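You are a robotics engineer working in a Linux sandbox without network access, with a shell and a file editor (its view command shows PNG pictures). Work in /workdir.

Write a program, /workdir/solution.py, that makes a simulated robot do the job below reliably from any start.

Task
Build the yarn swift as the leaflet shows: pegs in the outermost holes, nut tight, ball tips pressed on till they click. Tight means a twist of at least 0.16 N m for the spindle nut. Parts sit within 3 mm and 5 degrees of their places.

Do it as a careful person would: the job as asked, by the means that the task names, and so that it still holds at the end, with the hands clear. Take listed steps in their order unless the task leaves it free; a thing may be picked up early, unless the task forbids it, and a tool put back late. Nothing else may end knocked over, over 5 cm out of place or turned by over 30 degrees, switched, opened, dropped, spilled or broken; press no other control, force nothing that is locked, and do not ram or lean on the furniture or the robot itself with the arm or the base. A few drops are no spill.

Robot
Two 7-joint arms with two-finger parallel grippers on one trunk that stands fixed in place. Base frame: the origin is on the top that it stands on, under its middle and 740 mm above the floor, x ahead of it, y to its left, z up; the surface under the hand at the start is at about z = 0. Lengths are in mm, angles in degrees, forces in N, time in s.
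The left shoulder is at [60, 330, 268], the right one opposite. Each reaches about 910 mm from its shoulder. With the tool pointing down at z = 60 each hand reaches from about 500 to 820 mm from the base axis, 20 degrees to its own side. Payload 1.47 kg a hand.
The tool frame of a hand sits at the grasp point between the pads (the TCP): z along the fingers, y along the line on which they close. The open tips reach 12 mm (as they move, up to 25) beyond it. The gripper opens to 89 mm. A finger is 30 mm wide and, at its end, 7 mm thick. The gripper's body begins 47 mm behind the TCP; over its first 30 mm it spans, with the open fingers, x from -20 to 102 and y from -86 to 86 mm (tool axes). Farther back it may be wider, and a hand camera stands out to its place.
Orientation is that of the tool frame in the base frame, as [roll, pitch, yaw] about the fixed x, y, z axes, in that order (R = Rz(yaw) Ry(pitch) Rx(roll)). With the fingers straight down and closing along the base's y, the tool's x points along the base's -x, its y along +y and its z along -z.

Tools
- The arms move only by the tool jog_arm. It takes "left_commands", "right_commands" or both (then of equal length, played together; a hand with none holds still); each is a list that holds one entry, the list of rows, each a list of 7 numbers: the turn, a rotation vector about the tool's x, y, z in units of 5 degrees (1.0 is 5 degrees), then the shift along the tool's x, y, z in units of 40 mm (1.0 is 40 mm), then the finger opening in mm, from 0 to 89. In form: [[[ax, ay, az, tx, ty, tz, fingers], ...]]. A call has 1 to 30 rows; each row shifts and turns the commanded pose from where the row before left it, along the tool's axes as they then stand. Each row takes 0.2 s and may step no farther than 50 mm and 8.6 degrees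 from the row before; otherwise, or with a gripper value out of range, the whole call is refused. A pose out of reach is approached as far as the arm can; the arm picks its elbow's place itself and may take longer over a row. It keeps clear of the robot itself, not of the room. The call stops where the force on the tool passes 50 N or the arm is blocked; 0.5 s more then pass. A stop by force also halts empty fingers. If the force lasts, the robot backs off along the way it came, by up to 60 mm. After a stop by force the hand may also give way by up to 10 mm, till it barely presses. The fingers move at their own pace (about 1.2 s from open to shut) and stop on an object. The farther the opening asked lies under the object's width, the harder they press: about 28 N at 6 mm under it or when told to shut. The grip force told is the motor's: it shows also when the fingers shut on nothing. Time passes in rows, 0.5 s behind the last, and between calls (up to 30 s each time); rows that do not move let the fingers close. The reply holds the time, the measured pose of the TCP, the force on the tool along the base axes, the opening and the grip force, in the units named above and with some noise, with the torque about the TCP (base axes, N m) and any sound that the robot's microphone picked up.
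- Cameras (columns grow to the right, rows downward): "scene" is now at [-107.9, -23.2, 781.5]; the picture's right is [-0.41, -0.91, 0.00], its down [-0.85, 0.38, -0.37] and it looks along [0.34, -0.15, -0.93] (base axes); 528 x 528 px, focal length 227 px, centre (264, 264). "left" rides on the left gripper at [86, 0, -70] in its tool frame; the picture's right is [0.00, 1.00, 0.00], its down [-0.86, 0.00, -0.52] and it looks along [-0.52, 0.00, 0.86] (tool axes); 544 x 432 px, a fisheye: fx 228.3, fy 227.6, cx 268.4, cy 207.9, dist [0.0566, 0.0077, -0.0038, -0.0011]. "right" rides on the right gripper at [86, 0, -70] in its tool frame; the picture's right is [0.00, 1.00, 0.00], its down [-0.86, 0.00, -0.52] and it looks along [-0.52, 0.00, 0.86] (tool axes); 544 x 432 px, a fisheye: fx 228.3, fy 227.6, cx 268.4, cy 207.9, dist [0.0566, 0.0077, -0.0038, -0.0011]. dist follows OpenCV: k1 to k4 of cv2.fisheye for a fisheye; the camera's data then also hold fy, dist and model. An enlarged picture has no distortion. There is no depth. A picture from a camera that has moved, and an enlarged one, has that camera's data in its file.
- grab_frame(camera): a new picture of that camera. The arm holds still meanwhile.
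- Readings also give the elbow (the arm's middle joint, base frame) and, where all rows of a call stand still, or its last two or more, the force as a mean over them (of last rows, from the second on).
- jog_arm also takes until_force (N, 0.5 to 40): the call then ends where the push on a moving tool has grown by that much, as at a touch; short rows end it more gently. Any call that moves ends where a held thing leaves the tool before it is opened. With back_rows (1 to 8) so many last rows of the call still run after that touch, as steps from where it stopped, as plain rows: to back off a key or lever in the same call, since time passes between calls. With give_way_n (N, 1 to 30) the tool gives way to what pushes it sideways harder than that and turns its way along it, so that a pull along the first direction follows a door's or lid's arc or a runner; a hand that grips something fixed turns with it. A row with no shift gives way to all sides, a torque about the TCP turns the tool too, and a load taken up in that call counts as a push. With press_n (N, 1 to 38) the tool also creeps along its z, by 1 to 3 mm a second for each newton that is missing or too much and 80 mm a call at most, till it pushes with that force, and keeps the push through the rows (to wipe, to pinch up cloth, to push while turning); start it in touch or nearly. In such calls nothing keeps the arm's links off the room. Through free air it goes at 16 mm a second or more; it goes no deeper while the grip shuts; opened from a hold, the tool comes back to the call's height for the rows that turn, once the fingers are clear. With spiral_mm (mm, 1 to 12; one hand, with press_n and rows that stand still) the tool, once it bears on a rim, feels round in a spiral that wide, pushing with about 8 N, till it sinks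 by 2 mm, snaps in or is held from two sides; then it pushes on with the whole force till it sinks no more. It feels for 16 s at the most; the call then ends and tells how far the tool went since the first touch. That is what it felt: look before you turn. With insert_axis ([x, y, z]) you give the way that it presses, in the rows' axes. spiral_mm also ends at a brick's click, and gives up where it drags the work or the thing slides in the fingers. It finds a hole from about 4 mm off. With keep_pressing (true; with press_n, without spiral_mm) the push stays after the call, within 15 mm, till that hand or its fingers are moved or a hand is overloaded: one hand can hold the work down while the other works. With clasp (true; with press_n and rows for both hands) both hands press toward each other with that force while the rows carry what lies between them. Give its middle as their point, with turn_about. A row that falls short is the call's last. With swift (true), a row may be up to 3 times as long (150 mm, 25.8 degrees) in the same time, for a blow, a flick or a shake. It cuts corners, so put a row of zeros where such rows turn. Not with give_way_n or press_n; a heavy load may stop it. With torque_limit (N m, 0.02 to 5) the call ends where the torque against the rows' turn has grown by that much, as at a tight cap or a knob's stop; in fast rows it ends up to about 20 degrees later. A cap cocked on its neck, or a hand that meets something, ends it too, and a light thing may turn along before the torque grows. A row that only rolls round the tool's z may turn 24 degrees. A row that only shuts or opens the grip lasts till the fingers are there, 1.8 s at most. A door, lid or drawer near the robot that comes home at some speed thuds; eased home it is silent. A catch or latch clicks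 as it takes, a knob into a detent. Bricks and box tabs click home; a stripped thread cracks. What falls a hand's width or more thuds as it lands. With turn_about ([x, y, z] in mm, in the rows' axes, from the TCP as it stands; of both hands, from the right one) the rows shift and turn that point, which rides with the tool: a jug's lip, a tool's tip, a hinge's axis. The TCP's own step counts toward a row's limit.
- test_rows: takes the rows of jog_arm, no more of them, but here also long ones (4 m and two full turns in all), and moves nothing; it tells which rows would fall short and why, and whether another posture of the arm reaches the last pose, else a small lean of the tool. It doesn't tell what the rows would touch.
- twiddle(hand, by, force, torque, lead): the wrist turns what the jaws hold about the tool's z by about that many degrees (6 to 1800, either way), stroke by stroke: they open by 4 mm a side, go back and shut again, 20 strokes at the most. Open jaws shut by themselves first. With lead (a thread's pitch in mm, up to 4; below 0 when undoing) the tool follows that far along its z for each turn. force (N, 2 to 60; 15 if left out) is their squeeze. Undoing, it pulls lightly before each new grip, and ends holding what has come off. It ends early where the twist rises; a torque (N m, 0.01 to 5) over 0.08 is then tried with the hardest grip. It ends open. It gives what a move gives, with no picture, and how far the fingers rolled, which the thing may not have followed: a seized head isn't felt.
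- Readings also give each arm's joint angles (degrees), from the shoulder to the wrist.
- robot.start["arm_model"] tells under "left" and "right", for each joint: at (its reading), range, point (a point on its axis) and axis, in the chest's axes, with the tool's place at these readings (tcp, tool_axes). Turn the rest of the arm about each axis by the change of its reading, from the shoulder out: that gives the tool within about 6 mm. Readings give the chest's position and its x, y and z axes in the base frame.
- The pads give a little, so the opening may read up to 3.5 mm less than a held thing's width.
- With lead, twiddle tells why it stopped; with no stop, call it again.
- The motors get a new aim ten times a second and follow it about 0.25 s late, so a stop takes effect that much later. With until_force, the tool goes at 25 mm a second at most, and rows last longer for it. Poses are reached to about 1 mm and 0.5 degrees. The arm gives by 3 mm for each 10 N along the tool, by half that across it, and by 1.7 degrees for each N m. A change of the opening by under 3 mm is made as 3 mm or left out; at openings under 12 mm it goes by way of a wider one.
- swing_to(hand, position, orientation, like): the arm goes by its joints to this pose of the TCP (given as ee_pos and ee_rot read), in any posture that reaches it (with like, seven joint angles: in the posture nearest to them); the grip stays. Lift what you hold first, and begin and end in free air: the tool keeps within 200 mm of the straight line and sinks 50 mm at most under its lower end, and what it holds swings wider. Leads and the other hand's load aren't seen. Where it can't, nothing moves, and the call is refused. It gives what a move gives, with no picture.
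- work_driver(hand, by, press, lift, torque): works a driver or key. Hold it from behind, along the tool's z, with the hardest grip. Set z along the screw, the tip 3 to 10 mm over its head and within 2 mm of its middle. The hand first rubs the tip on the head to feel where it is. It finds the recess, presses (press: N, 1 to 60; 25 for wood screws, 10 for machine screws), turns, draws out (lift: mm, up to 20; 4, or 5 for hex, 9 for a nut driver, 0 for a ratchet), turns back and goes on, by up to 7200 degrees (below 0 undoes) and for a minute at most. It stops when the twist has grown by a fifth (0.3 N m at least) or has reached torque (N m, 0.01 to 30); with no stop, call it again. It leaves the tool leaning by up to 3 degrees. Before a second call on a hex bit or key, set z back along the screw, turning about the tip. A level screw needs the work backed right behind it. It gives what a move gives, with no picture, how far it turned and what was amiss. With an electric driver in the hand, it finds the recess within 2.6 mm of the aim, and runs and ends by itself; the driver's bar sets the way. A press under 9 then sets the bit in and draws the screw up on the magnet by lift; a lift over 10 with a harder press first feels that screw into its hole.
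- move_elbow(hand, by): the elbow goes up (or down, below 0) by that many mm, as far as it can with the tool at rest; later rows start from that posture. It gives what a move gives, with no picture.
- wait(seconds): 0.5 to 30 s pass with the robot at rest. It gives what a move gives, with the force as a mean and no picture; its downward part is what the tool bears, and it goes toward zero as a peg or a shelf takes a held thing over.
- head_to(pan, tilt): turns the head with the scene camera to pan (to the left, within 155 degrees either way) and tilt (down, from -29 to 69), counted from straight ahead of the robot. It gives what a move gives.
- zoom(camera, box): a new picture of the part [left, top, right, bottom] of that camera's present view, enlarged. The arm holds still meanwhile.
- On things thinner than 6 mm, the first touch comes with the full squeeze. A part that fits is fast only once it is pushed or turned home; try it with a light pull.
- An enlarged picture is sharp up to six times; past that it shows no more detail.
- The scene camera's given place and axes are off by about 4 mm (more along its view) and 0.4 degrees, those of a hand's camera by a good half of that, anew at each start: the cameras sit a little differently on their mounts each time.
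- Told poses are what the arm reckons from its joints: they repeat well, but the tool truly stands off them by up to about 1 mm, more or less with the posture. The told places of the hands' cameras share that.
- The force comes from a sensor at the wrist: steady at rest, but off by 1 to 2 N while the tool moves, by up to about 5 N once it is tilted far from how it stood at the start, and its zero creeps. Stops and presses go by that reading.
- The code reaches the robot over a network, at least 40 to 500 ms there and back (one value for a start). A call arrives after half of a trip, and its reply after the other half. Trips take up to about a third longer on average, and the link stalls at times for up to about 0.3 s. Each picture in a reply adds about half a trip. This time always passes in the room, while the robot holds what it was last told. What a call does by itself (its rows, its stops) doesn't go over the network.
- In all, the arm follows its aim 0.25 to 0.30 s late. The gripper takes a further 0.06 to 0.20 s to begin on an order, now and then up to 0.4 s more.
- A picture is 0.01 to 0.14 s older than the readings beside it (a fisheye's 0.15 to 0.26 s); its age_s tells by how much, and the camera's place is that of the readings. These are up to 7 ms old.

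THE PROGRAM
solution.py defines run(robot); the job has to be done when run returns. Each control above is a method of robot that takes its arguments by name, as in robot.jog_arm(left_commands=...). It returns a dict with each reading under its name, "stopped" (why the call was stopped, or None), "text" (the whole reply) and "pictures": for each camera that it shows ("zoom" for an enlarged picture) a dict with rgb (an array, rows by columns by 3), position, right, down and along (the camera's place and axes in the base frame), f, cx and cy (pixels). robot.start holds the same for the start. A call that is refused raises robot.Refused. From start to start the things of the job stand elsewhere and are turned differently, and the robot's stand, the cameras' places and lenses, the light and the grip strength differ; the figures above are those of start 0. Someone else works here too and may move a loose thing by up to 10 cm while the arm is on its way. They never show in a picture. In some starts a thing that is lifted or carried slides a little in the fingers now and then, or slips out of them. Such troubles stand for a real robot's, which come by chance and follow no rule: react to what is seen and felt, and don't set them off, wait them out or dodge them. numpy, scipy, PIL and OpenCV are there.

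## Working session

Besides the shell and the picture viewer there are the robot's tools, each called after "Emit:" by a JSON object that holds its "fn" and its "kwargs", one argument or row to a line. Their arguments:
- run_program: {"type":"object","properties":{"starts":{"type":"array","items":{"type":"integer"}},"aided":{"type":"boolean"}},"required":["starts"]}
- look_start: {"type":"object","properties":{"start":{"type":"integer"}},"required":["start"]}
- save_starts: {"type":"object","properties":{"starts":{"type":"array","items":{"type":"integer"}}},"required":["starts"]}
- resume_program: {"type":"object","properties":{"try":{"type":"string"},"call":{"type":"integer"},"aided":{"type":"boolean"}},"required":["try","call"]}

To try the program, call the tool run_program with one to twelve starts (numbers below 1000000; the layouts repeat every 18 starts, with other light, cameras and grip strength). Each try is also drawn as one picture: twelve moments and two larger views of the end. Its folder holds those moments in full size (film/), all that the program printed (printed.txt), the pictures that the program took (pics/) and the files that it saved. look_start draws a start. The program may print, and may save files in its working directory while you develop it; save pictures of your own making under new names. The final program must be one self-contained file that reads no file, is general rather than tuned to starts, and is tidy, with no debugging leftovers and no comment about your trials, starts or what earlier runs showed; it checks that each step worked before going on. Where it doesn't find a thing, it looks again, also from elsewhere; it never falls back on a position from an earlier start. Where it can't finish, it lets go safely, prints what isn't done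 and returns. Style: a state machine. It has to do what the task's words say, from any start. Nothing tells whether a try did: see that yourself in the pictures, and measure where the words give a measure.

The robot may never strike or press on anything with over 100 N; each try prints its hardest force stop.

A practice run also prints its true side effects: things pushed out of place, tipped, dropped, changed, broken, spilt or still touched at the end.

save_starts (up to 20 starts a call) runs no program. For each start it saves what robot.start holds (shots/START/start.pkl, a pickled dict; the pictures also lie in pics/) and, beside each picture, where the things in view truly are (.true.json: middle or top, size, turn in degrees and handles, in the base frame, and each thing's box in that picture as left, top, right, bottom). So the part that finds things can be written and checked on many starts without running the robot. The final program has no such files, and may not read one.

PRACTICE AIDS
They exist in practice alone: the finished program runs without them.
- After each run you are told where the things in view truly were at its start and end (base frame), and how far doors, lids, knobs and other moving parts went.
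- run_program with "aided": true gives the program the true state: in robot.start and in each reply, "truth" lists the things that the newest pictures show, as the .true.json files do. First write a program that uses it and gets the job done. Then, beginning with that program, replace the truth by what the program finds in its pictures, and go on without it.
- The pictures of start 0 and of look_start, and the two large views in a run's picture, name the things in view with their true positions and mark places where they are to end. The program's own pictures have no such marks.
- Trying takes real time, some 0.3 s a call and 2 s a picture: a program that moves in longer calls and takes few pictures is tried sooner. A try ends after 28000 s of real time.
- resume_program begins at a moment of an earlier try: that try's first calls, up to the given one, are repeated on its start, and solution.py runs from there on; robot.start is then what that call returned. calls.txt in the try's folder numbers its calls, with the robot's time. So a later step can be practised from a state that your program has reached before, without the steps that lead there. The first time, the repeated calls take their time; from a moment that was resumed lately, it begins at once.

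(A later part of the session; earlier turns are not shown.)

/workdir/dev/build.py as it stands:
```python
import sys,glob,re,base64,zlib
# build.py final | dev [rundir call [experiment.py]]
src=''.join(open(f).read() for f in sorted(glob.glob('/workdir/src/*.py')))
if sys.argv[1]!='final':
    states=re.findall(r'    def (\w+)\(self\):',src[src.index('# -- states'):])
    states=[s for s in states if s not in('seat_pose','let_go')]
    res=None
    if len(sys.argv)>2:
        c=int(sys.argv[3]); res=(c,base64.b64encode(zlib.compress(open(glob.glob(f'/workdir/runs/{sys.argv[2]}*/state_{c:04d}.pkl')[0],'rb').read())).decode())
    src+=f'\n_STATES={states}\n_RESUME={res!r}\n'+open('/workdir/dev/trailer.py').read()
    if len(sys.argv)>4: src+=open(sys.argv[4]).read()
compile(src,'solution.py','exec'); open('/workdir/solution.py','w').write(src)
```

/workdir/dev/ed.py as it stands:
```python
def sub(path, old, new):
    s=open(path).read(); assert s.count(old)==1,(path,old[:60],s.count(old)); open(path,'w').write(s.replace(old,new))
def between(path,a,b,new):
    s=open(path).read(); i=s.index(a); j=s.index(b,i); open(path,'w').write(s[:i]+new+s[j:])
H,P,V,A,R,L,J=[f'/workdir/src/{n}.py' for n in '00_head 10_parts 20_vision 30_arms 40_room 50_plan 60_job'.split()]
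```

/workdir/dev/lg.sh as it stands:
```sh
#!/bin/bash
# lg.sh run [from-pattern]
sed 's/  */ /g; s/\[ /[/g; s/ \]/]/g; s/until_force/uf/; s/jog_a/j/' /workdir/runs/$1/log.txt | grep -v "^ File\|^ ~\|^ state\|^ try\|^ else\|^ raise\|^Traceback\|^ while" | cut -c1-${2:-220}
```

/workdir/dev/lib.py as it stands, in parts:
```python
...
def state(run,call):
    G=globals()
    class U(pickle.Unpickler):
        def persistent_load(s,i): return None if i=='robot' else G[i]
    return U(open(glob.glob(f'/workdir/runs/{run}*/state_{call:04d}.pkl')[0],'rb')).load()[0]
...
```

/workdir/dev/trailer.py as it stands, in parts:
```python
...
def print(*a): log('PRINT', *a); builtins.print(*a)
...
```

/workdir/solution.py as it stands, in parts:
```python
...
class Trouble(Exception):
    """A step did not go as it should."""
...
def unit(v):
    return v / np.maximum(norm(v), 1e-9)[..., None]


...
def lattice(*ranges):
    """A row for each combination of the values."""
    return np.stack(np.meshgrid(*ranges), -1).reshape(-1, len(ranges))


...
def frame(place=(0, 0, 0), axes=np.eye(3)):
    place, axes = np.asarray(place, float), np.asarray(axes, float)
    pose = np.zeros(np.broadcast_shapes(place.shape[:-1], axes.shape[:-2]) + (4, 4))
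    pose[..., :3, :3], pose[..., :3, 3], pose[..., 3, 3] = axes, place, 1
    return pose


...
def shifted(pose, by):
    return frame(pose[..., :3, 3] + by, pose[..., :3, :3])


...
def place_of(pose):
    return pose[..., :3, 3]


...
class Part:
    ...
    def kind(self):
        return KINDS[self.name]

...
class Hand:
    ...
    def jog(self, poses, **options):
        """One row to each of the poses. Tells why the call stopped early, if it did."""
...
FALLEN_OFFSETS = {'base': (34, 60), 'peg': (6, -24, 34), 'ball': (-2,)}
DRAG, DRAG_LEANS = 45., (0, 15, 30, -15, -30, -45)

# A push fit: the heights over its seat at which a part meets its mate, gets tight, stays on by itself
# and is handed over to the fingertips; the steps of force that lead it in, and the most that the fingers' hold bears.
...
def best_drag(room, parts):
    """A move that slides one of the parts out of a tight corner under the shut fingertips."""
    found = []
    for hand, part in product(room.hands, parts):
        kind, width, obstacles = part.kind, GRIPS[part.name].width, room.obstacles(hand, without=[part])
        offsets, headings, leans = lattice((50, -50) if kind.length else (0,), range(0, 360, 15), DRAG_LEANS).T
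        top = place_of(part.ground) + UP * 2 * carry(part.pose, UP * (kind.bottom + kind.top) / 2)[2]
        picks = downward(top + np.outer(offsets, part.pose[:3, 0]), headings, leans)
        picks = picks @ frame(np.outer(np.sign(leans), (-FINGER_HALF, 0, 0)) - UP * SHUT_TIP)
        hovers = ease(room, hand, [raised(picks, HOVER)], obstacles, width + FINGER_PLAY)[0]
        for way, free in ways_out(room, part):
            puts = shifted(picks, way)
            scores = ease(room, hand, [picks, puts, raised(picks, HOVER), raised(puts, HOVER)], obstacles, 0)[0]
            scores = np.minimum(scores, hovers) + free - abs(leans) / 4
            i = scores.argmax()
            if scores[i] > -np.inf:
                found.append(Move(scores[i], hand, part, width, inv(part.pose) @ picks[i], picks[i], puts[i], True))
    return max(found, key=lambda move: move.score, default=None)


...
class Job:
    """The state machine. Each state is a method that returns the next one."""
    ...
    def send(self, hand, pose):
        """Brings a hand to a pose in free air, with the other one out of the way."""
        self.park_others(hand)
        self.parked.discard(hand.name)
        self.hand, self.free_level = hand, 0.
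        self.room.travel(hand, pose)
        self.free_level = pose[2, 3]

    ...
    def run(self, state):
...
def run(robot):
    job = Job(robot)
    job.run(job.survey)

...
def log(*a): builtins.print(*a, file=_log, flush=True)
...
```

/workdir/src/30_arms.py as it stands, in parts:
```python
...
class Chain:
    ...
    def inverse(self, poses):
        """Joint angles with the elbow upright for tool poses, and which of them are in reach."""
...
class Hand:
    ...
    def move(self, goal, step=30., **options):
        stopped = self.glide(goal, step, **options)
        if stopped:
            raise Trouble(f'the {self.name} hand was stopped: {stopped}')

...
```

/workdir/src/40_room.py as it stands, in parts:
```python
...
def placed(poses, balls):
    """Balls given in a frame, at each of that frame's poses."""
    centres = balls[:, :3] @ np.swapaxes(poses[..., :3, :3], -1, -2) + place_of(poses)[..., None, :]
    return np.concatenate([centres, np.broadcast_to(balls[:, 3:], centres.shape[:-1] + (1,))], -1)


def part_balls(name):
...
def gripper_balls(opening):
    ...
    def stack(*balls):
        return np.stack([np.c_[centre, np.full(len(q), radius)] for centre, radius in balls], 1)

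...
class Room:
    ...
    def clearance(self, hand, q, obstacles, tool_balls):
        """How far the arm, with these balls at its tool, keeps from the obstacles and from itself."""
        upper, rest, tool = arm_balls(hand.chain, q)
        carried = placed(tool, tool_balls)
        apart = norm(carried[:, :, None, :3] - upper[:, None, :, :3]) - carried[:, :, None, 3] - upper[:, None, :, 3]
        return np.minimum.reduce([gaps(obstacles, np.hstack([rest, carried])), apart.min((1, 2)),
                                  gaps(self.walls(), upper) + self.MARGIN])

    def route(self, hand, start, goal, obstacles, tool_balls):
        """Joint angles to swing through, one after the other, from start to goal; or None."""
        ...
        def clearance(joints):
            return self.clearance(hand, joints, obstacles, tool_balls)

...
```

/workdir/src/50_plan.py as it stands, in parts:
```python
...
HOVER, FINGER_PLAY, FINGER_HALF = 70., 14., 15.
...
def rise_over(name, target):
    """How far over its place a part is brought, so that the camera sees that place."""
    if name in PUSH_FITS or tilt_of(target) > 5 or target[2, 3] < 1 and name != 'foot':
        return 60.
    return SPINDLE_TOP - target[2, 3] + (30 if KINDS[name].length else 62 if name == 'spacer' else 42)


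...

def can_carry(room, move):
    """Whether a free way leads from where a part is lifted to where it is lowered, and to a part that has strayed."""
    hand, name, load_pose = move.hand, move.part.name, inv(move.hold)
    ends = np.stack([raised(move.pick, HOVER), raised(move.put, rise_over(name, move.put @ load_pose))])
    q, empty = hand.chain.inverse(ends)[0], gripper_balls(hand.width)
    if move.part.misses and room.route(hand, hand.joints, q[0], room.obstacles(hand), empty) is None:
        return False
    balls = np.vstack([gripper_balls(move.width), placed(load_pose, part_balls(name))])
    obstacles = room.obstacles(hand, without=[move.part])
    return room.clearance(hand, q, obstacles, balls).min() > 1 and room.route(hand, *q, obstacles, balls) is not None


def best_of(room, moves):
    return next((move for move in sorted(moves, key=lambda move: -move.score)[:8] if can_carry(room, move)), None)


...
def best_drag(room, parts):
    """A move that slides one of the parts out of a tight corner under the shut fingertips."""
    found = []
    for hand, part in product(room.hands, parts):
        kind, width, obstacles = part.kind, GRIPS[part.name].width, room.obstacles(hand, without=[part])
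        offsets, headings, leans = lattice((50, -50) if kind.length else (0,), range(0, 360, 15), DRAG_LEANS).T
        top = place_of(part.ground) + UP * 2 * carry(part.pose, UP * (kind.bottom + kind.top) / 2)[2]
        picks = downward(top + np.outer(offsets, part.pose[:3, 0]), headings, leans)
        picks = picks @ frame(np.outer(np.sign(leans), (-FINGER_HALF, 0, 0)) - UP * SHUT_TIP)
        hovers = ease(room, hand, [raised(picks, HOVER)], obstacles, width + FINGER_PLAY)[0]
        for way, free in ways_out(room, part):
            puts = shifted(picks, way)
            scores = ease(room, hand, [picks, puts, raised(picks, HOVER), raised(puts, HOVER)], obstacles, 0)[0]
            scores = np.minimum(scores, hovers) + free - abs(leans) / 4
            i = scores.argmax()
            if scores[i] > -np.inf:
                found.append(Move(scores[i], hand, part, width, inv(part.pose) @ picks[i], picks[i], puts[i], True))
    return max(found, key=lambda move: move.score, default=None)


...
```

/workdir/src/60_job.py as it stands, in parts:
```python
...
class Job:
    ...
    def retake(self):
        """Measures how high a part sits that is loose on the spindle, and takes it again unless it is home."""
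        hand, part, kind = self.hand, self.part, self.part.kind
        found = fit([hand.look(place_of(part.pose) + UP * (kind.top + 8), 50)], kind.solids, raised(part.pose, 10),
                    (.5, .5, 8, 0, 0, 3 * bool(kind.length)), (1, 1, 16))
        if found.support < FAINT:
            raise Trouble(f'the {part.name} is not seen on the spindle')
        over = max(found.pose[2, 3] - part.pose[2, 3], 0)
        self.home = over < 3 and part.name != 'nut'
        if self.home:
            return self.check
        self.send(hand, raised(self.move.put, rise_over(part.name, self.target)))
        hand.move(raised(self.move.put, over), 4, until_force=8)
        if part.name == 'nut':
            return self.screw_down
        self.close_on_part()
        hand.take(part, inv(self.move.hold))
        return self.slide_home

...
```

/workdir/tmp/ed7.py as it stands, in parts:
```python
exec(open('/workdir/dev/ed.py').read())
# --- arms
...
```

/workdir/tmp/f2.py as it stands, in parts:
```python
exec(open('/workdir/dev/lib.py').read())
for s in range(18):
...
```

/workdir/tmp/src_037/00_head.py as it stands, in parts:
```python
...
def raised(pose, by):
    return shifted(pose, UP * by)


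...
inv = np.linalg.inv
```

```bash
cd /workdir && dev/lg.sh 039_start67 170 | grep -v "fit_rest\|^PRINT" | grep -B22 -A6 "^TROUBLE.*50 N"; for s in 75 54; do echo; dev/lg.sh 039_start$s 170 | grep -v "fit_rest\|^PRINT" | grep -B9 -A3 "^TROUBLE.*not close"; done; echo; dev/lg.sh 039_start71 170 | grep -v "fit_rest\|^PRINT" | grep -B6 -A6 "^TROUBLE.*free way"
```

```text
 437 940s j l 2 [178.4 441.5 186.] [175.2 4. 68.7] F [-1.5 3.1 18.] T [-20 -1 -10] w 0.0 21.0
 push F 18.4 h -1.3 [0.6 0.6] 
 438 943s j l 12 [183.8 427. 210.7] [-179.9 0.2 69.] F [-0.5 1.1 -0.6] T [-20 -7 0] w 0.0 21.4
 439 945s j l 3 [183.2 426.5 241.1] [-179.9 0.2 69.] F [-0.4 1.2 -0.9] T [-19 -5 0] w 0.0 21.8
STATE check call 439 built 9 peg
 440 946s j l 2 [183.3 426.5 241.] [-179.9 0.2 69.] F [-0.3 0.9 -0.9] T [-14 -4 0] w 26.1 0.2
 441 948s j l 1 [183.3 426.6 238.] [-179.9 0.2 69.] F [-0.4 1. -0.4] T [-16 -5 0] w 26.1 0.1
 fit 89 check sup 0.91 n 68 at [185.5 423.7 88.] d [-2.2 -2.3 0.] [0. 0. 0.]
STATE tick_off call 442 built 9 peg
EXP drag ball [288.1 -147.1 0.] [319.9 -178.9 0.]
STATE approach call 442 built 10 ball
 443 952s swing l [390.3 255.4 259.7] [179.1 -0.4 -26.] F [-0.2 0.6 -0.7] T [-9 -1 0] w 26.1 0.1
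 444 954s swing l [287.9 -146.5 118.3] [179.8 0.1 -120.] F [-0.5 0.7 -0.7] T [-10 -5 1] w 26.1 0.0
 445 957s j l 2 [287.9 -146.5 118.4] [179.8 0.1 -120.1] F [-0.3 0.9 -0.7] T [-14 -4 0] w 41.9 0.0
 fit 90 fitted sup 0.94 n 64 at [289.1 -145.3 0.] d [1. 1.8 0.] [0. 0. 0.]
STATE drag call 446 built 10 ball
 447 960s j l 2 [288.1 -146.5 118.4] [179.9 0.1 -120.] F [-0.4 1. -1.] T [-16 -4 0] w 0.0 20.8
 448 961s j l 1 [289.1 -145.5 93.7] [179.9 0.1 -120.1] F [0. 1.1 -1.1] T [-18 1 0] w 0.0 19.9
 449 964s j l 8 {'uf': 6} [289.2 -145.2 55.8] [179.8 0.1 -120.1] F [-0.2 0.9 -0.5] T [-14 -3 1] w 0.0 20.5
 450 967s j l 15 {'uf': 3.0} [289.2 -145.5 47.] [179.8 0.1 -120.1] F [-0.5 1.1 -0.5] T [-15 -5 0] w 0.0 20.7 stopped in row 11 (lef
 451 968s j l 2 [289.3 -145.7 47.] [179.9 0.1 -120.1] F [-1.6 2.8 3.3] T [-13 -7 0] w 0.0 21.2
 452 970s j l 12 {'uf': 15} [295.6 -151.9 47.2] [179.8 0.1 -120.] F [0.2 0.6 0.6] T [-12 -7 0] w 0.0 20.1 stops so far: 1, the hardest at 50 N stopped in row 4 (left hand
TROUBLE the left hand was stopped: stopped in row 4 (left hand): the force on the tool passed its limit at 50 N (the readings are from after the stop); the commanded pose
STATE recover call 452 built 10 ball
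 453 972s j l 2 [294.7 -151.6 47.2] [179.9 0.1 -120.1] F [-0.8 0.8 -1.] T [-13 -11 0] w 41.9 0.1 stops so far: 1, the hardest at 50 N
 454 975s j l 12 [295.2 -152.1 118.2] [179.9 0. -120.1] F [-0.4 1. -0.9] T [-16 -5 0] w 41.9 0.1 stops so far: 1, the hardest at 50 N
STATE search call 454 built 10 
 455 978s swing l [499.9 315.4 379.1] [-179.4 0.4 -29.9] F [-0.5 0.9 -1.2] T [-14 -7 0] w 41.9 0.1 stops so far: 1, the hardest at 50 N
 456 982s swing l [185.9 546.9 559.5] [179.9 -0.1 59.9] F [-0.7 0.9 -0.9] T [-13 -9 0] w 41.9 0.1 stops so far: 1, the hardest at 50 N

 68 132s j l 2 [291. -207.5 121.2] [179.9 0. -29.8] F [0.2 -0.2 -0.4] T [4 3 -1] w 52.4 0.0
 fit 22 fitted sup 0.97 n 181 at [290.3 -207.7 0.] d [-0.8 0.3 0.] [0. 0. 0.]
STATE pick call 69 built 2 spacer
 70 134s j l 1 [290.6 -207.4 95.7] [-180. 0. -29.8] F [0. -0.2 -0.1] T [3 -1 0] w 52.4 0.1
 71 136s j l 6 {'uf': 8} [290.4 -207.2 61.6] [-180. 0. -29.8] F [0. -0.1 0.1] T [1 0 0] w 52.4 0.0
 72 137s j l 1 [290.4 -207.2 62.8] [179.9 0. -29.8] F [0. -0.1 -0.2] T [2 -1 1] w 52.4 0.0
 73 138s j l 2 [290.9 -207.7 55.2] [179.9 0. -29.8] F [0. 0. -0.2] T [1 0 0] w 52.4 0.2
 74 140s j l 3 [290.6 -207.6 50.8] [-180. 0. -29.8] F [0.2 0.2 0.] T [-3 2 0] w 52.4 0.1
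 75 142s j l 2 [290.6 -207.7 50.9] [-180. 0. -29.8] F [0.3 0.1 -0.1] T [-2 4 1] w 0.0 22.4
TROUBLE the fingers did not close on the spacer
STATE recover call 75 built 2 spacer
 76 144s j l 2 [290.6 -207.7 50.8] [-180. 0. -29.8] F [0.2 0.1 0.1] T [-1 2 0] w 51.7 0.2
 77 147s j l 12 [291.1 -207.6 121.8] [-180. 0. -29.8] F [0.3 -0.4 -0.6] T [5 4 0] w 51.7 0.0

 100 161s j r 2 [344.3 -568.8 121.5] [179.9 0.2 -29.8] F [0.2 0.3 0.2] T [-4 3 0] w 52.4 0.0
 fit 28 fitted sup 0.96 n 181 at [347.2 -568.3 0.] d [2.8 0.6 0.] [0. 0. 0.]
STATE pick call 101 built 2 spacer
 102 162s j r 1 [347.4 -567.9 96.5] [179.9 0.3 -29.7] F [0.3 0.4 0.9] T [-7 5 0] w 52.4 0.1
 103 164s j r 6 {'uf': 8} [347.1 -567.7 61.3] [-180. 0.3 -29.7] F [0.1 -0.1 0.2] T [1 2 -1] w 52.4 0.0
 104 164s j r 1 [347. -567.9 63.7] [179.9 0.2 -29.7] F [0.1 0.3 0.2] T [-5 2 0] w 52.4 0.0
 105 165s j r 2 [346.9 -567.8 54.9] [179.9 0.2 -29.7] F [0.1 0.1 0.4] T [-1 1 0] w 52.4 0.0
 106 166s j r 2 [347.2 -568. 51.9] [179.9 0.3 -29.7] F [0.5 0. 0.4] T [0 7 0] w 52.4 0.0
 107 168s j r 2 [347.3 -568.1 52.] [179.9 0.2 -29.9] F [0.2 -0.1 0.4] T [1 4 0] w 0.0 22.4
TROUBLE the fingers did not close on the spacer
STATE recover call 107 built 2 spacer
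 108 170s j r 2 [347.2 -568.1 51.9] [179.9 0.2 -29.9] F [0.1 0.2 0.2] T [-3 2 0] w 51.9 0.1
 109 173s j r 12 [347.3 -568.2 121.] [179.9 0.2 -29.9] F [0.2 0.4 0.4] T [-7 2 -1] w 51.9 0.0

 fit 62 check sup 0.75 n 151 at [304.5 199.8 88.] d [-0.5 -0.3 0.] [0. 0. 0.]
STATE tick_off call 261 built 6 washer
EXP drag nut [-8.8 -175.3 0.] [34.7 -163.7 0.]
STATE approach call 261 built 7 nut
 262 416s swing l [366.2 416.5 377.1] [179.6 0.2 37.9] F [0.5 0.4 0.8] T [-3 6 -2] w 43.5 0.1
 263 418s swing l [185.5 546.5 560.5] [179.7 -0.1 59.9] F [0.5 0.1 0.7] T [0 7 -2] w 43.5 0.0
TROUBLE the right hand has no free way to [-8. -176. 113.]
STATE recover call 263 built 7 nut
 264 420s j r 1 [276.1 -455. 560.1] [-179.9 0.1 -30.2] F [0.1 -0.2 0.5] T [5 2 0] w 88.7 0.1
STATE search call 264 built 7 
 265 422s swing r [309.8 -279.6 429.3] [179.9 0.3 0.1] F [-0.3 -0.2 0.4] T [6 -4 1] w 88.7 0.0
STATE measure_swift call 266 built 7 
 267 424s j l 2 [185.3 546.5 560.7] [179.8 0. 59.8] F [0.6 0.2 0.7] T [-1 9 -2] w 69.6 0.0
```

```bash
cd /workdir && dev/lg.sh 039_start64 150 | grep -v "fit_rest\|^PRINT" | awk '/STATE drag call 45/,/STATE pick/' | cut -c1-130; python3 - <<'E'
exec(open('/workdir/dev/ed.py').read())
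sub(J,"self.home = over < 3 and","self.home = over < 4 and")
between(L,'''def can_carry(room, move):''','''def best_of(''','''def can_carry(room, move):
    """Whether a free way leads to a part that has strayed, and from where a part is lifted to where it is lowered."""
    hand, name, load_pose = move.hand, move.part.name, inv(move.hold)
    ends = np.stack([raised(move.pick, HOVER), raised(move.put, rise_over(name, move.put @ load_pose))])
    q, empty = hand.chain.inverse(ends)[0], gripper_balls(hand.width)
    if move.part.misses and room.route(hand, hand.joints, q[0], room.obstacles(hand), empty) is None:
        return False
    if move.drags:
        return True
    balls = np.vstack([gripper_balls(move.width), placed(load_pose, part_balls(name))])
    obstacles = room.obstacles(hand, without=[move.part])
    return room.clearance(hand, q, obstacles, balls).min() > 1 and room.route(hand, *q, obstacles, balls) is not None


''')
sub(L,"    return max(found, key=lambda move: move.score, default=None)","    return best_of(room, found)")
exec(open('/workdir/dev/lib.py').read())
j=state('039_start71',263); h=j.move.hand; q=h.chain.inverse(raised(j.move.pick,HOVER))[0]
print([j.room.clearance(h,q,j.room.obstacles(h),gripper_balls(w)) for w in (89,45,0)], j.room.leeway)
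E
```

```text
STATE drag call 45 built 1 foot
 46 94s j l 2 [223.7 652.9 115.9] [-180. 0.1 15.2] F [0.2 -0.1 0.1] T [1 3 -1] w 0.0 22.3
 47 96s j l 1 [223.6 654.3 91.4] [-180. 0.1 15.2] F [0.1 0. 0.1] T [0 1 0] w 0.0 21.5
 48 98s j l 8 {'uf': 6} [223.8 654.4 54.4] [179.9 0.1 15.2] F [0.2 -0.1 -0.1] T [1 2 0] w 0.0 22.3
 49 101s j l 16 {'uf': 3.0} [224.1 654.5 46.5] [-180. 0.1 15.2] F [0.3 0. 0.2] T [1 3 1] w 0.0 21.9 stopped in row 13 (lef
 50 102s j l 2 [224.2 654.7 46.3] [-180. 0. 15.2] F [-0.8 -1.7 5.4] T [-2 2 0] w 0.0 21.8
 51 105s j l 11 {'uf': 15} [224.2 697.5 46.4] [179.9 0. 15.2] F [0.2 -2.7 6.5] T [-1 1 2] w 0.0 22.4
 52 108s j l 12 [223.6 698.1 113.5] [-180. 0.1 15.2] F [0.2 0. 0.1] T [0 2 0] w 0.0 22.2
 53 110s j l 2 [223.6 698.1 113.5] [-180. 0.1 15.2] F [0.1 0. 0.1] T [0 1 0] w 54.1 0.1
STATE choose call 53 built 1 foot
STATE approach call 53 built 1 foot
 54 112s swing l [242. 699.1 96.3] [179.9 0.1 1.6] F [0. -0.2 0.1] T [2 0 0] w 54.1 0.1
 55 113s j l 2 [241.5 698.9 96.3] [179.9 0.1 1.7] F [0.1 0. -0.1] T [0 1 0] w 54.1 0.0
 fit 16 fitted sup 0.05 n 310 at [182.4 681.7 -1.7] d [8.2 -15.2 -1.7] [0. 0. 1.2]
 shows 0.00
 fit 17 fitted sup 0.06 n 169 at [175.9 683.4 -2.] d [1.8 -13.3 -2.] [0. 0. 0.4]
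TROUBLE the foot is not where it was seen
STATE recover call 56 built 1 foot
 57 114s j l 1 [241.5 698.9 96.3] [179.9 0.1 1.7] F [0.2 -0.2 0.2] T [2 3 0] w 54.1 0.0
STATE search call 57 built 1 
 58 116s swing l [310.2 680. 430.6] [-180. -0.1 0.] F [0.1 -0.1 -0.1] T [0 2 0] w 54.1 0.1
STATE measure_swift call 59 built 1 
 60 119s j l 2 [310.1 680.4 430.1] [179.8 0. 0.] F [0.1 0. -0.1] T [0 1 0] w 70.0 0.1
 61 122s swing l [421.1 422.4 325.] [-179.8 0.1 18.2] F [0. 0. -0.1] T [1 0 0] w 70.0 0.1
 62 124s swing l [319.8 204.8 199.7] [180. -0.2 36.] F [0.2 -0.1 0.1] T [1 4 0] w 70.0 0.1
 fit 18 locate sup 0.96 n 42 at [320.3 205.3 0.] d [-0.2 0.1 0.] [0. 0. 0.]
 fit 19 measure_swift sup 0.53 n 438 at [320.5 205.3 0.] d [-0.1 0.1 0.] [0. 0. -0.3]
STATE choose call 64 built 1 
STATE approach call 64 built 1 foot
 65 127s swing l [393.4 442.9 159.2] [-179.9 -0.1 28.5] F [0. 0. 0.2] T [0 -1 0] w 70.0 0.0
 66 129s swing l [242.6 692.1 96.6] [180. 0.1 20.5] F [0.1 0.1 0.5] T [0 1 1] w 70.0 0.0
 67 131s j l 2 [243.3 691.2 96.3] [-179.9 0.2 20.5] F [0.1 0.2 0.] T [-3 1 0] w 54.1 0.0
 fit 20 fitted sup 0.37 n 308 at [185.4 670.8 0.1] d [6.5 0.7 0.1] [0. 0. 0.2]
 shows 0.00
 fit 21 fitted sup 0.98 n 167 at [180.2 668.8 0.1] d [0.9 0.7 0.1] [0. 0. 0.2]
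 shows 1.00
STATE pick call 68 built 1 foot
[array([38.1]), array([49.92]), array([61.27])] 0.0
```

```bash
cd /workdir && python3 - <<'E'
exec(open('/workdir/dev/ed.py').read())
sub(L,"        offsets, headings, leans = lattice((50, -50) if kind.length else (0,), range(0, 360, 15), DRAG_LEANS).T","        offsets, headings, leans = lattice(DRAG_OFFSETS.get(part.name, (0,)), range(0, 360, 15), DRAG_LEANS).T")
sub(L,"DRAG, DRAG_LEANS = 45., (0, 15, 30, -15, -30, -45)\n","DRAG, DRAG_LEANS = 45., (0, 15, 30, -15, -30, -45)\nDRAG_OFFSETS = {'base': (45, -45), 'lower arm': (45, -45), 'foot': (0, 50, -50), 'upper arm': (0, 50, -50)}\n")
sub(L,"+ free - abs(leans) / 4\n","+ free - abs(leans) / 4 - abs(offsets) / 8\n")
E
cat > tmp/e.py <<'E'


def _run(robot):
    import random
    random.seed(int(robot.start['pictures']['scene']['rgb'].sum()))
    job = Job(robot); done = set()
    def once(tag, p):
        key = (tag, len(job.built))
        if key in done: return False
        done.add(key); return random.random() < p
    _bring = Job.bring; which = random.choice([8, 9, 10, 11])
    def bring(s):
        n = len(s.built)
        if n == which and once('peg', .9) or n == 0 and once('base', .5):
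            h = s.hand; way = (place_of(s.move.put) - place_of(s.move.pick)) * [1, 1, 0]
            at = place_of(s.move.pick) + way * random.uniform(0, .4)
            try: s.send(h, frame((*at[:2], 190), h.aim[:3, :3]))
            except Trouble: pass
            log('EXP let go'); h.opening = 40.; h.jog([shifted(h.aim, unit(way + [1, 0, 0]) * 20 * k) for k in range(1, 6)]); raise Trouble('released')
        return _bring(s)
    Job.bring = bring
    job.run(job.survey)
E
python3 dev/build.py dev && cat tmp/e.py >> solution.py && python3 -c "compile(open('/workdir/solution.py').read(),'s','exec')"; python3 tmp/near.py 3 7
```

```text
3 washer 25 of 33
7 nut 19 of 30
```

Emit:
{"fn": "run_program", "kwargs": {
  "starts": [76,77,78,79,80,81,82,83,84,85,86,87]
}}

```text
start 76: the program ran to its end; ended at 1424 s after 753 calls; force stops 2, the hardest at 63 N; side effects: none; picture: runs/040_start76/film.png
truly, at the start (base frame, mm): 
truly, at the end (base frame, mm): swift base middle [274.0, -321.0, 58.0], turned -127.0 degrees; cross foot middle [274.0, -322.0, 11.0], turned -37.0 degrees; spacer column middle [274.0, -322.0, 42.0], turned 5.0 degrees; bearing ring middle [274.0, -321.0, 92.0], turned -12.0 degrees; bearing ring middle [274.0, -321.0, 66.0], turned -13.0 degrees; swift arm middle [274.0, -320.0, 79.0], turned 45.0 degrees; swift arm middle [274.0, -320.0, 79.0], turned -44.0 degrees; yarn peg middle [139.0, -391.0, 11.0], turned -68.0 degrees; yarn peg middle [417.0, -459.0, 130.0], turned -34.0 degrees; yarn peg middle [135.0, -463.0, 130.0], turned -103.0 degrees; yarn peg middle [414.0, -178.0, 130.0], turned -29.0 degrees; spindle nut middle [274.0, -321.0, 105.0], turned 143.0 degrees; ball tip middle [-17.0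, -695.0, 12.0], turned -8.0 degrees; ball tip middle [245.0, -641.0, 12.0], turned -1.0 degrees; ball tip middle [169.0, -691.0, 12.0], turned 3.0 degrees; ball tip middle [409.0, -670.0, 12.0], turned 17.0 degrees
released
the right hand was stopped: stopped in row 4 (right hand): the force on the tool passed its limit at 63 N (the readings are from after the stop); the commanded pose is now the measured one
the fingers did not close on the washer
released
the peg cannot be brought to its place from where it seems to lie
the peg cannot be brought to its place from where it seems to lie
the peg cannot be brought to its place from where it seems to lie
the peg cannot be brought to its place from where it seems to lie
the peg cannot be brought to its place from where it seems to lie
the peg cannot be brought to its place from where it seems to lie
the peg cannot be brought to its place from where it seems to lie
the peg cannot be brought to its place from where it seems to lie
the peg cannot be brought to its place from where it seems to lie
the peg cannot be brought to its place from where it seems to lie
the peg cannot be brought to its place from where it seems to lie
Not done: peg, ball, ball, ball, ball

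start 77: the program ran to its end; ended at 1045 s after 568 calls; force stops 0; side effects: none; picture: runs/040_start77/film.png
truly, at the start (base frame, mm): 
truly, at the end (base frame, mm): swift base middle [282.0, 385.0, 58.0], turned -31.0 degrees; cross foot middle [282.0, 385.0, 11.0], turned -121.0 degrees; spacer column middle [282.0, 385.0, 42.0], turned -1.0 degrees; bearing ring middle [281.0, 384.0, 92.0], turned -25.0 degrees; bearing ring middle [282.0, 385.0, 66.0], turned 1.0 degrees; swift arm middle [282.0, 384.0, 79.0], turned -29.0 degrees; swift arm middle [282.0, 384.0, 79.0], turned 61.0 degrees; yarn peg middle [108.0, 481.0, 130.0], turned 62.0 degrees; yarn peg middle [164.0, 300.0, 11.0], turned -5.0 degrees; yarn peg middle [379.0, 559.0, 129.0], turned -1.0 degrees; yarn peg middle [456.0, 287.0, 130.0], turned -42.0 degrees; spindle nut middle [282.0, 385.0, 105.0], turned -149.0 degrees; ball tip middle [95.0, 28.0, 12.0], turned 17.0 degrees; ball tip middle [185.0, -43.0, 12.0], turned -36.0 degrees; ball tip middle [147.0, 11.0, 12.0], turned 36.0 degrees; ball tip middle [399.0, 24.0, 12.0], turned 8.0 degrees
released
the peg cannot be brought to its place from where it seems to lie
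the peg cannot be brought to its place from where it seems to lie
the peg cannot be brought to its place from where it seems to lie
the peg cannot be brought to its place from where it seems to lie
the peg cannot be brought to its place from where it seems to lie
the peg cannot be brought to its place from where it seems to lie
the peg cannot be brought to its place from where it seems to lie
the peg cannot be brought to its place from where it seems to lie
the peg cannot be brought to its place from where it seems to lie
the peg cannot be brought to its place from where it seems to lie
the peg cannot be brought to its place from where it seems to lie
the peg cannot be brought to its place from where it seems to lie
Not done: peg, ball, ball, ball, ball

start 78: the program ran to its end; ended at 1299 s after 578 calls; force stops 0; side effects: none; picture: runs/040_start78/film.png
truly, at the start (base frame, mm): 
truly, at the end (base frame, mm): swift base middle [270.0, -297.0, 58.0], turned -124.0 degrees; cross foot middle [271.0, -298.0, 11.0], turned -34.0 degrees; spacer column middle [271.0, -298.0, 42.0], turned -47.0 degrees; bearing ring middle [270.0, -297.0, 92.0], turned 1.0 degrees; swift arm middle [271.0, -297.0, 79.0], turned 51.0 degrees; swift arm middle [271.0, -297.0, 79.0], turned -39.0 degrees; yarn peg middle [426.0, -423.0, 129.0], turned -38.0 degrees; yarn peg middle [396.0, -142.0, 130.0], turned -9.0 degrees; yarn peg middle [147.0, -453.0, 130.0], turned -99.0 degrees; yarn peg middle [288.0, -367.0, 22.0], turned -154.0 degrees; spindle nut middle [270.0, -297.0, 105.0], turned -138.0 degrees; ball tip middle [37.0, -582.0, 12.0], turned -11.0 degrees; ball tip middle [67.0, -669.0, 12.0], turned -31.0 degrees; ball tip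 middle [175.0, -718.0, 12.0], turned -12.0 degrees; ball tip middle [241.0, -665.0, 12.0], turned -17.0 degrees
the fingers did not close on the washer
released
the peg cannot be brought to its place from where it seems to lie
the peg is not where it was seen
the peg is not where it was seen
the peg is not where it was seen
the peg is not where it was seen
the peg is not where it was seen
the peg is not where it was seen
the peg is not where it was seen
the peg is not where it was seen
the peg is not where it was seen
the peg is not where it was seen
the peg is not where it was seen
Not done: peg, ball, ball, ball, ball

start 79: the program ran to its end; ended at 1223 s after 699 calls; force stops 0; side effects: none; picture: runs/040_start79/film.png
truly, at the start (base frame, mm): 
truly, at the end (base frame, mm): swift base middle [277.0, -285.0, 58.0], turned -34.0 degrees; cross foot middle [277.0, -284.0, 11.0], turned 56.0 degrees; spacer column middle [277.0, -284.0, 42.0], turned -60.0 degrees; bearing ring middle [277.0, -285.0, 92.0], turned 31.0 degrees; swift arm middle [277.0, -285.0, 79.0], turned -33.0 degrees; swift arm middle [278.0, -285.0, 79.0], turned 57.0 degrees; yarn peg middle [387.0, -119.0, 130.0], turned 42.0 degrees; yarn peg middle [89.0, -394.0, 11.0], turned 92.0 degrees; yarn peg middle [111.0, -176.0, 130.0], turned 44.0 degrees; yarn peg middle [444.0, -394.0, 130.0], turned -46.0 degrees; spindle nut middle [277.0, -285.0, 105.0], turned 65.0 degrees; ball tip middle [188.0, -597.0, 12.0], turned 38.0 degrees; ball tip middle [158.0, -711.0, 12.0], turned -13.0 degrees; ball tip middle [159.0, -655.0, 12.0], turned 8.0 degrees; ball tip middle [274.0, -608.0, 12.0], turned -20.0 degrees
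released
released
the peg cannot be brought to its place from where it seems to lie
the peg is not where it was seen
the peg cannot be brought to its place from where it seems to lie
the peg cannot be brought to its place from where it seems to lie
the peg is not where it was seen
the peg cannot be brought to its place from where it seems to lie
the peg cannot be brought to its place from where it seems to lie
the peg is not where it was seen
the peg cannot be brought to its place from where it seems to lie
the peg cannot be brought to its place from where it seems to lie
the peg is not where it was seen
Not done: peg, ball, ball, ball, ball

start 80: the program ran to its end; ended at 685 s after 447 calls; force stops 0; side effects: none; picture: runs/040_start80/film.png
truly, at the start (base frame, mm): 
truly, at the end (base frame, mm): swift base middle [288.0, 323.0, 58.0], turned -136.0 degrees; cross foot middle [288.0, 323.0, 11.0], turned -46.0 degrees; spacer column middle [288.0, 323.0, 42.0], turned -60.0 degrees; bearing ring middle [289.0, 322.0, 92.0], turned -21.0 degrees; bearing ring middle [289.0, 323.0, 66.0], turned -37.0 degrees; swift arm middle [287.0, 323.0, 79.0], turned 44.0 degrees; swift arm middle [287.0, 323.0, 79.0], turned -46.0 degrees; yarn peg middle [191.0, 1.0, 64.0], turned -83.0 degrees; yarn peg middle [245.0, 7.0, 64.0], turned -83.0 degrees; yarn peg middle [300.0, 14.0, 64.0], turned -83.0 degrees; yarn peg middle [355.0, 20.0, 64.0], turned -83.0 degrees; spindle nut middle [91.0, -245.0, 8.0], turned -29.0 degrees; ball tip middle [47.0, -73.0, 12.0], turned -16.0 degrees; ball tip middle [78.0, -8.0, 12.0], turned -11.0 degrees; ball tip middle [229.0, -88.0, 12.0], turned -31.0 degrees; ball tip middle [373.0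, -94.0, 12.0], turned -15.0 degrees
released
the fingers did not close on the nut
the nut cannot be brought to its place from where it seems to lie
the nut cannot be brought to its place from where it seems to lie
the nut cannot be brought to its place from where it seems to lie
the nut cannot be brought to its place from where it seems to lie
the nut cannot be brought to its place from where it seems to lie
the nut cannot be brought to its place from where it seems to lie
the nut cannot be brought to its place from where it seems to lie
the nut cannot be brought to its place from where it seems to lie
the nut cannot be brought to its place from where it seems to lie
the nut cannot be brought to its place from where it seems to lie
the nut cannot be brought to its place from where it seems to lie
Not done: nut, peg, peg, peg, peg, ball, ball, ball, ball

start 81: the program ran to its end; ended at 1144 s after 626 calls; force stops 0; side effects: none; picture: runs/040_start81/film.png
truly, at the start (base frame, mm): 
truly, at the end (base frame, mm): swift base middle [294.0, 329.0, 58.0], turned -129.0 degrees; cross foot middle [294.0, 329.0, 11.0], turned 141.0 degrees; spacer column middle [294.0, 329.0, 42.0], turned -74.0 degrees; bearing ring middle [294.0, 329.0, 92.0], turned -16.0 degrees; swift arm middle [295.0, 329.0, 79.0], turned 42.0 degrees; swift arm middle [295.0, 329.0, 79.0], turned -46.0 degrees; yarn peg middle [150.0, 186.0, 11.0], turned 68.0 degrees; yarn peg middle [435.0, 187.0, 130.0], turned -60.0 degrees; yarn peg middle [442.0, 464.0, 130.0], turned -33.0 degrees; yarn peg middle [147.0, 194.0, 130.0], turned -108.0 degrees; spindle nut middle [294.0, 329.0, 105.0], turned 59.0 degrees; ball tip middle [112.0, -87.0, 12.0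], turned -6.0 degrees; ball tip middle [88.0, -35.0, 12.0], turned -6.0 degrees; ball tip middle [149.0, -41.0, 12.0], turned -6.0 degrees; ball tip middle [312.0, -123.0, 12.0], turned 36.0 degrees
released
released
the peg is not where it was seen
the peg cannot be brought to its place from where it seems to lie
the peg cannot be brought to its place from where it seems to lie
the peg cannot be brought to its place from where it seems to lie
the peg cannot be brought to its place from where it seems to lie
the peg cannot be brought to its place from where it seems to lie
the peg cannot be brought to its place from where it seems to lie
the peg cannot be brought to its place from where it seems to lie
the peg cannot be brought to its place from where it seems to lie
the peg cannot be brought to its place from where it seems to lie
the peg cannot be brought to its place from where it seems to lie
Not done: peg, ball, ball, ball, ball

start 82: the program ran to its end; ended at 1352 s after 779 calls; force stops 1, the hardest at 50 N; side effects: none; picture: runs/040_start82/film.png
truly, at the start (base frame, mm): 
truly, at the end (base frame, mm): swift base middle [316.0, 209.0, 58.0], turned -51.0 degrees; cross foot middle [315.0, 209.0, 11.0], turned 39.0 degrees; spacer column middle [315.0, 209.0, 42.0], turned -68.0 degrees; bearing ring middle [316.0, 209.0, 92.0], turned 29.0 degrees; bearing ring middle [316.0, 209.0, 66.0], turned -84.0 degrees; swift arm middle [316.0, 209.0, 79.0], turned -55.0 degrees; swift arm middle [316.0, 208.0, 79.0], turned 35.0 degrees; yarn peg middle [153.0, 93.0, 130.0], turned -85.0 degrees; yarn peg middle [202.0, 372.0, 130.0], turned -11.0 degrees; yarn peg middle [430.0, 45.0, 130.0], turned -68.0 degrees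; yarn peg middle [479.0, 323.0, 130.0], turned -40.0 degrees; spindle nut middle [316.0, 209.0, 105.0], turned 58.0 degrees; ball tip middle [479.0, 323.0, 189.0], turned 101.0 degrees; ball tip middle [153.0, 93.0, 189.0], turned -25.0 degrees; ball tip middle [430.0, 45.0, 189.0], turned 27.0 degrees; ball tip middle [202.0, 372.0, 190.0], turned 92.0 degrees
released
The yarn swift is built.

start 83: the program ran to its end; ended at 1469 s after 737 calls; force stops 0; side effects: none; picture: runs/040_start83/film.png
truly, at the start (base frame, mm): 
truly, at the end (base frame, mm): swift base middle [265.0, 264.0, 58.0], turned -72.0 degrees; cross foot middle [266.0, 264.0, 11.0], turned -162.0 degrees; spacer column middle [266.0, 264.0, 42.0], turned -39.0 degrees; bearing ring middle [265.0, 263.0, 92.0], turned -99.0 degrees; bearing ring middle [265.0, 263.0, 66.0], turned -114.0 degrees; swift arm middle [265.0, 263.0, 79.0], turned -61.0 degrees; swift arm middle [265.0, 263.0, 79.0], turned 29.0 degrees; yarn peg middle [441.0, 358.0, 129.0], turned -45.0 degrees; yarn peg middle [237.0, 195.0, 22.0], turned 175.0 degrees; yarn peg middle [170.0, 439.0, 130.0], turned -17.0 degrees; yarn peg middle [361.0, 88.0, 130.0], turned -107.0 degrees; spindle nut middle [265.0, 264.0, 105.0], turned -1.0 degrees; ball tip middle [19.0, -83.0, 12.0], turned 18.0 degrees; ball tip middle [106.0, -46.0, 12.0], turned -5.0 degrees; ball tip middle [223.0, -42.0, 12.0], turned 16.0 degrees; ball tip middle [210.0, -110.0, 12.0], turned -14.0 degrees
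the upper arm was not found
the left arm was stopped: stopped (left hand): the held thing left the tool; the commanded pose is now the measured one
released
the peg cannot be brought to its place from where it seems to lie
the peg is not where it was seen
the peg is not where it was seen
the peg is not where it was seen
the peg is not where it was seen
the peg is not where it was seen
the peg is not where it was seen
the peg is not where it was seen
the peg is not where it was seen
the peg is not where it was seen
the peg is not where it was seen
the peg is not where it was seen
Not done: peg, ball, ball, ball, ball

start 84: the program ran to its end; ended at 1205 s after 734 calls; force stops 0; side effects: none; picture: runs/040_start84/film.png
truly, at the start (base frame, mm): 
truly, at the end (base frame, mm): swift base middle [265.0, -123.0, 58.0], turned -156.0 degrees; cross foot middle [265.0, -124.0, 11.0], turned 114.0 degrees; spacer column middle [265.0, -124.0, 42.0], turned 10.0 degrees; bearing ring middle [265.0, -123.0, 92.0], turned 43.0 degrees; swift arm middle [265.0, -123.0, 79.0], turned 19.0 degrees; swift arm middle [265.0, -123.0, 79.0], turned 109.0 degrees; yarn peg middle [331.0, -312.0, 130.0], turned -11.0 degrees; yarn peg middle [200.0, 65.0, 130.0], turned 49.0 degrees; yarn peg middle [76.0, -190.0, 130.0], turned 49.0 degrees; yarn peg middle [453.0, -57.0, 130.0], turned -10.0 degrees; spindle nut middle [265.0, -123.0, 105.0], turned 167.0 degrees; ball tip middle [452.0, -57.0, 189.0], turned 139.0 degrees; ball tip middle [331.0, -312.0, 190.0], turned 82.0 degrees; ball tip middle [76.0, -190.0, 190.0], turned 84.0 degrees; ball tip middle [200.0, 64.0, 189.0], turned 92.0 degrees
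released
The yarn swift is built.

start 85: the program ran to its end; ended at 1516 s after 821 calls; force stops 0; side effects: none; picture: runs/040_start85/film.png
truly, at the start (base frame, mm): 
truly, at the end (base frame, mm): swift base middle [267.0, 248.0, 58.0], turned -67.0 degrees; cross foot middle [267.0, 248.0, 11.0], turned 23.0 degrees; spacer column middle [267.0, 248.0, 42.0], turned -67.0 degrees; bearing ring middle [268.0, 248.0, 92.0], turned 169.0 degrees; bearing ring middle [267.0, 248.0, 66.0], turned -2.0 degrees; swift arm middle [268.0, 248.0, 79.0], turned -63.0 degrees; swift arm middle [268.0, 248.0, 79.0], turned 27.0 degrees; yarn peg middle [445.0, 340.0, 130.0], turned -2.0 degrees; yarn peg middle [91.0, 156.0, 130.0], turned -31.0 degrees; yarn peg middle [176.0, 426.0, 130.0], turned 27.0 degrees; yarn peg middle [360.0, 70.0, 130.0], turned -77.0 degrees; spindle nut middle [267.0, 248.0, 105.0], turned -43.0 degrees; ball tip middle [91.0, 156.0, 190.0], turned 24.0 degrees; ball tip middle [444.0, 339.0, 189.0], turned 97.0 degrees; ball tip middle [176.0, 426.0, 190.0], turned 105.0 degrees; ball tip middle [360.0, 70.0, 189.0], turned 66.0 degrees
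released
The yarn swift is built.

start 86: the program ran to its end; ended at 2023 s after 948 calls; force stops 1, the hardest at 219 N; side effects: none; picture: runs/040_start86/film.png
truly, at the start (base frame, mm): 
truly, at the end (base frame, mm): swift base middle [302.0, 294.0, 58.0], turned -126.0 degrees; cross foot middle [302.0, 294.0, 11.0], turned 144.0 degrees; spacer column middle [302.0, 294.0, 42.0], turned -23.0 degrees; bearing ring middle [303.0, 294.0, 92.0], turned -29.0 degrees; bearing ring middle [302.0, 294.0, 66.0], turned -48.0 degrees; swift arm middle [303.0, 294.0, 79.0], turned 46.0 degrees; swift arm middle [303.0, 294.0, 79.0], turned -43.0 degrees; yarn peg middle [448.0, 157.0, 130.0], turned -29.0 degrees; yarn peg middle [165.0, 149.0, 130.0], turned -75.0 degrees; yarn peg middle [158.0, 431.0, 130.0], turned 31.0 degrees; yarn peg middle [441.0, 439.0, 130.0], turned -14.0 degrees; spindle nut middle [302.0, 294.0, 105.0], turned 89.0 degrees; ball tip middle [158.0, 431.0, 190.0], turned 141.0 degrees; ball tip middle [441.0, 439.0, 189.0], turned 119.0 degrees; ball tip middle [448.0, 157.0, 189.0], turned 51.0 degrees; ball tip middle [165.0, 149.0, 189.0], turned -33.0 degrees
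released
released
the left arm was stopped: stopped (left hand): the force on the tool passed its limit at 219 N (the readings are from after the stop); the commanded pose is now the measured one
the left hand was stopped: stopped in row 10 (left hand): the force on the tool changed by as much as was asked; the commanded pose now lies on the row's line, as far along as the tool got
the left hand was stopped: stopped in row 5 (left hand): the force on the tool changed by as much as was asked; the commanded pose now lies on the row's line, as far along as the tool got
the left hand was stopped: stopped in row 5 (left hand): the force on the tool changed by as much as was asked; the commanded pose now lies on the row's line, as far along as the tool got
the left hand was stopped: stopped in row 9 (left hand): the force on the tool changed by as much as was asked; the commanded pose now lies on the row's line, as far along as the tool got
the left hand was stopped: stopped in row 3 (left hand): the force on the tool changed by as much as was asked; the commanded pose now lies on the row's line, as far along as the tool got
the peg has caught on an edge
the peg has caught on an edge
The yarn swift is built.

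start 87: the program ran to its end; ended at 1484 s after 721 calls; force stops 0; side effects: none; picture: runs/040_start87/film.png
truly, at the start (base frame, mm): 
truly, at the end (base frame, mm): swift base middle [273.0, -389.0, 58.0], turned -64.0 degrees; cross foot middle [274.0, -389.0, 11.0], turned 26.0 degrees; spacer column middle [274.0, -389.0, 42.0], turned -35.0 degrees; bearing ring middle [273.0, -389.0, 92.0], turned 14.0 degrees; bearing ring middle [273.0, -389.0, 66.0], turned -45.0 degrees; swift arm middle [274.0, -389.0, 79.0], turned -63.0 degrees; swift arm middle [274.0, -389.0, 79.0], turned 27.0 degrees; yarn peg middle [181.0, -486.0, 11.0], turned -64.0 degrees; yarn peg middle [452.0, -299.0, 129.0], turned -18.0 degrees; yarn peg middle [183.0, -213.0, 130.0], turned 13.0 degrees; yarn peg middle [365.0, -567.0, 130.0], turned -77.0 degrees; spindle nut middle [273.0, -389.0, 105.0], turned 93.0 degrees; ball tip middle [25.0, -570.0, 12.0], turned 11.0 degrees; ball tip middle [223.0, -636.0, 12.0], turned 20.0 degrees; ball tip middle [119.0, -696.0, 12.0], turned -6.0 degrees; ball tip middle [413.0, -693.0, 12.0], turned -38.0 degrees
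released
the fingertips did not meet the peg
the peg is not where it was seen
the fingertips did not meet the peg
the peg is not where it was seen
the peg is not where it was seen
the peg is not where it was seen
the peg is not where it was seen
the right hand was stopped: stopped in row 5 (right hand): the force on the tool changed by as much as was asked; the commanded pose now lies on the row's line, as far along as the tool got
the peg is not where it was seen
the peg is not where it was seen
Not done: peg, ball, ball, ball, ball
```

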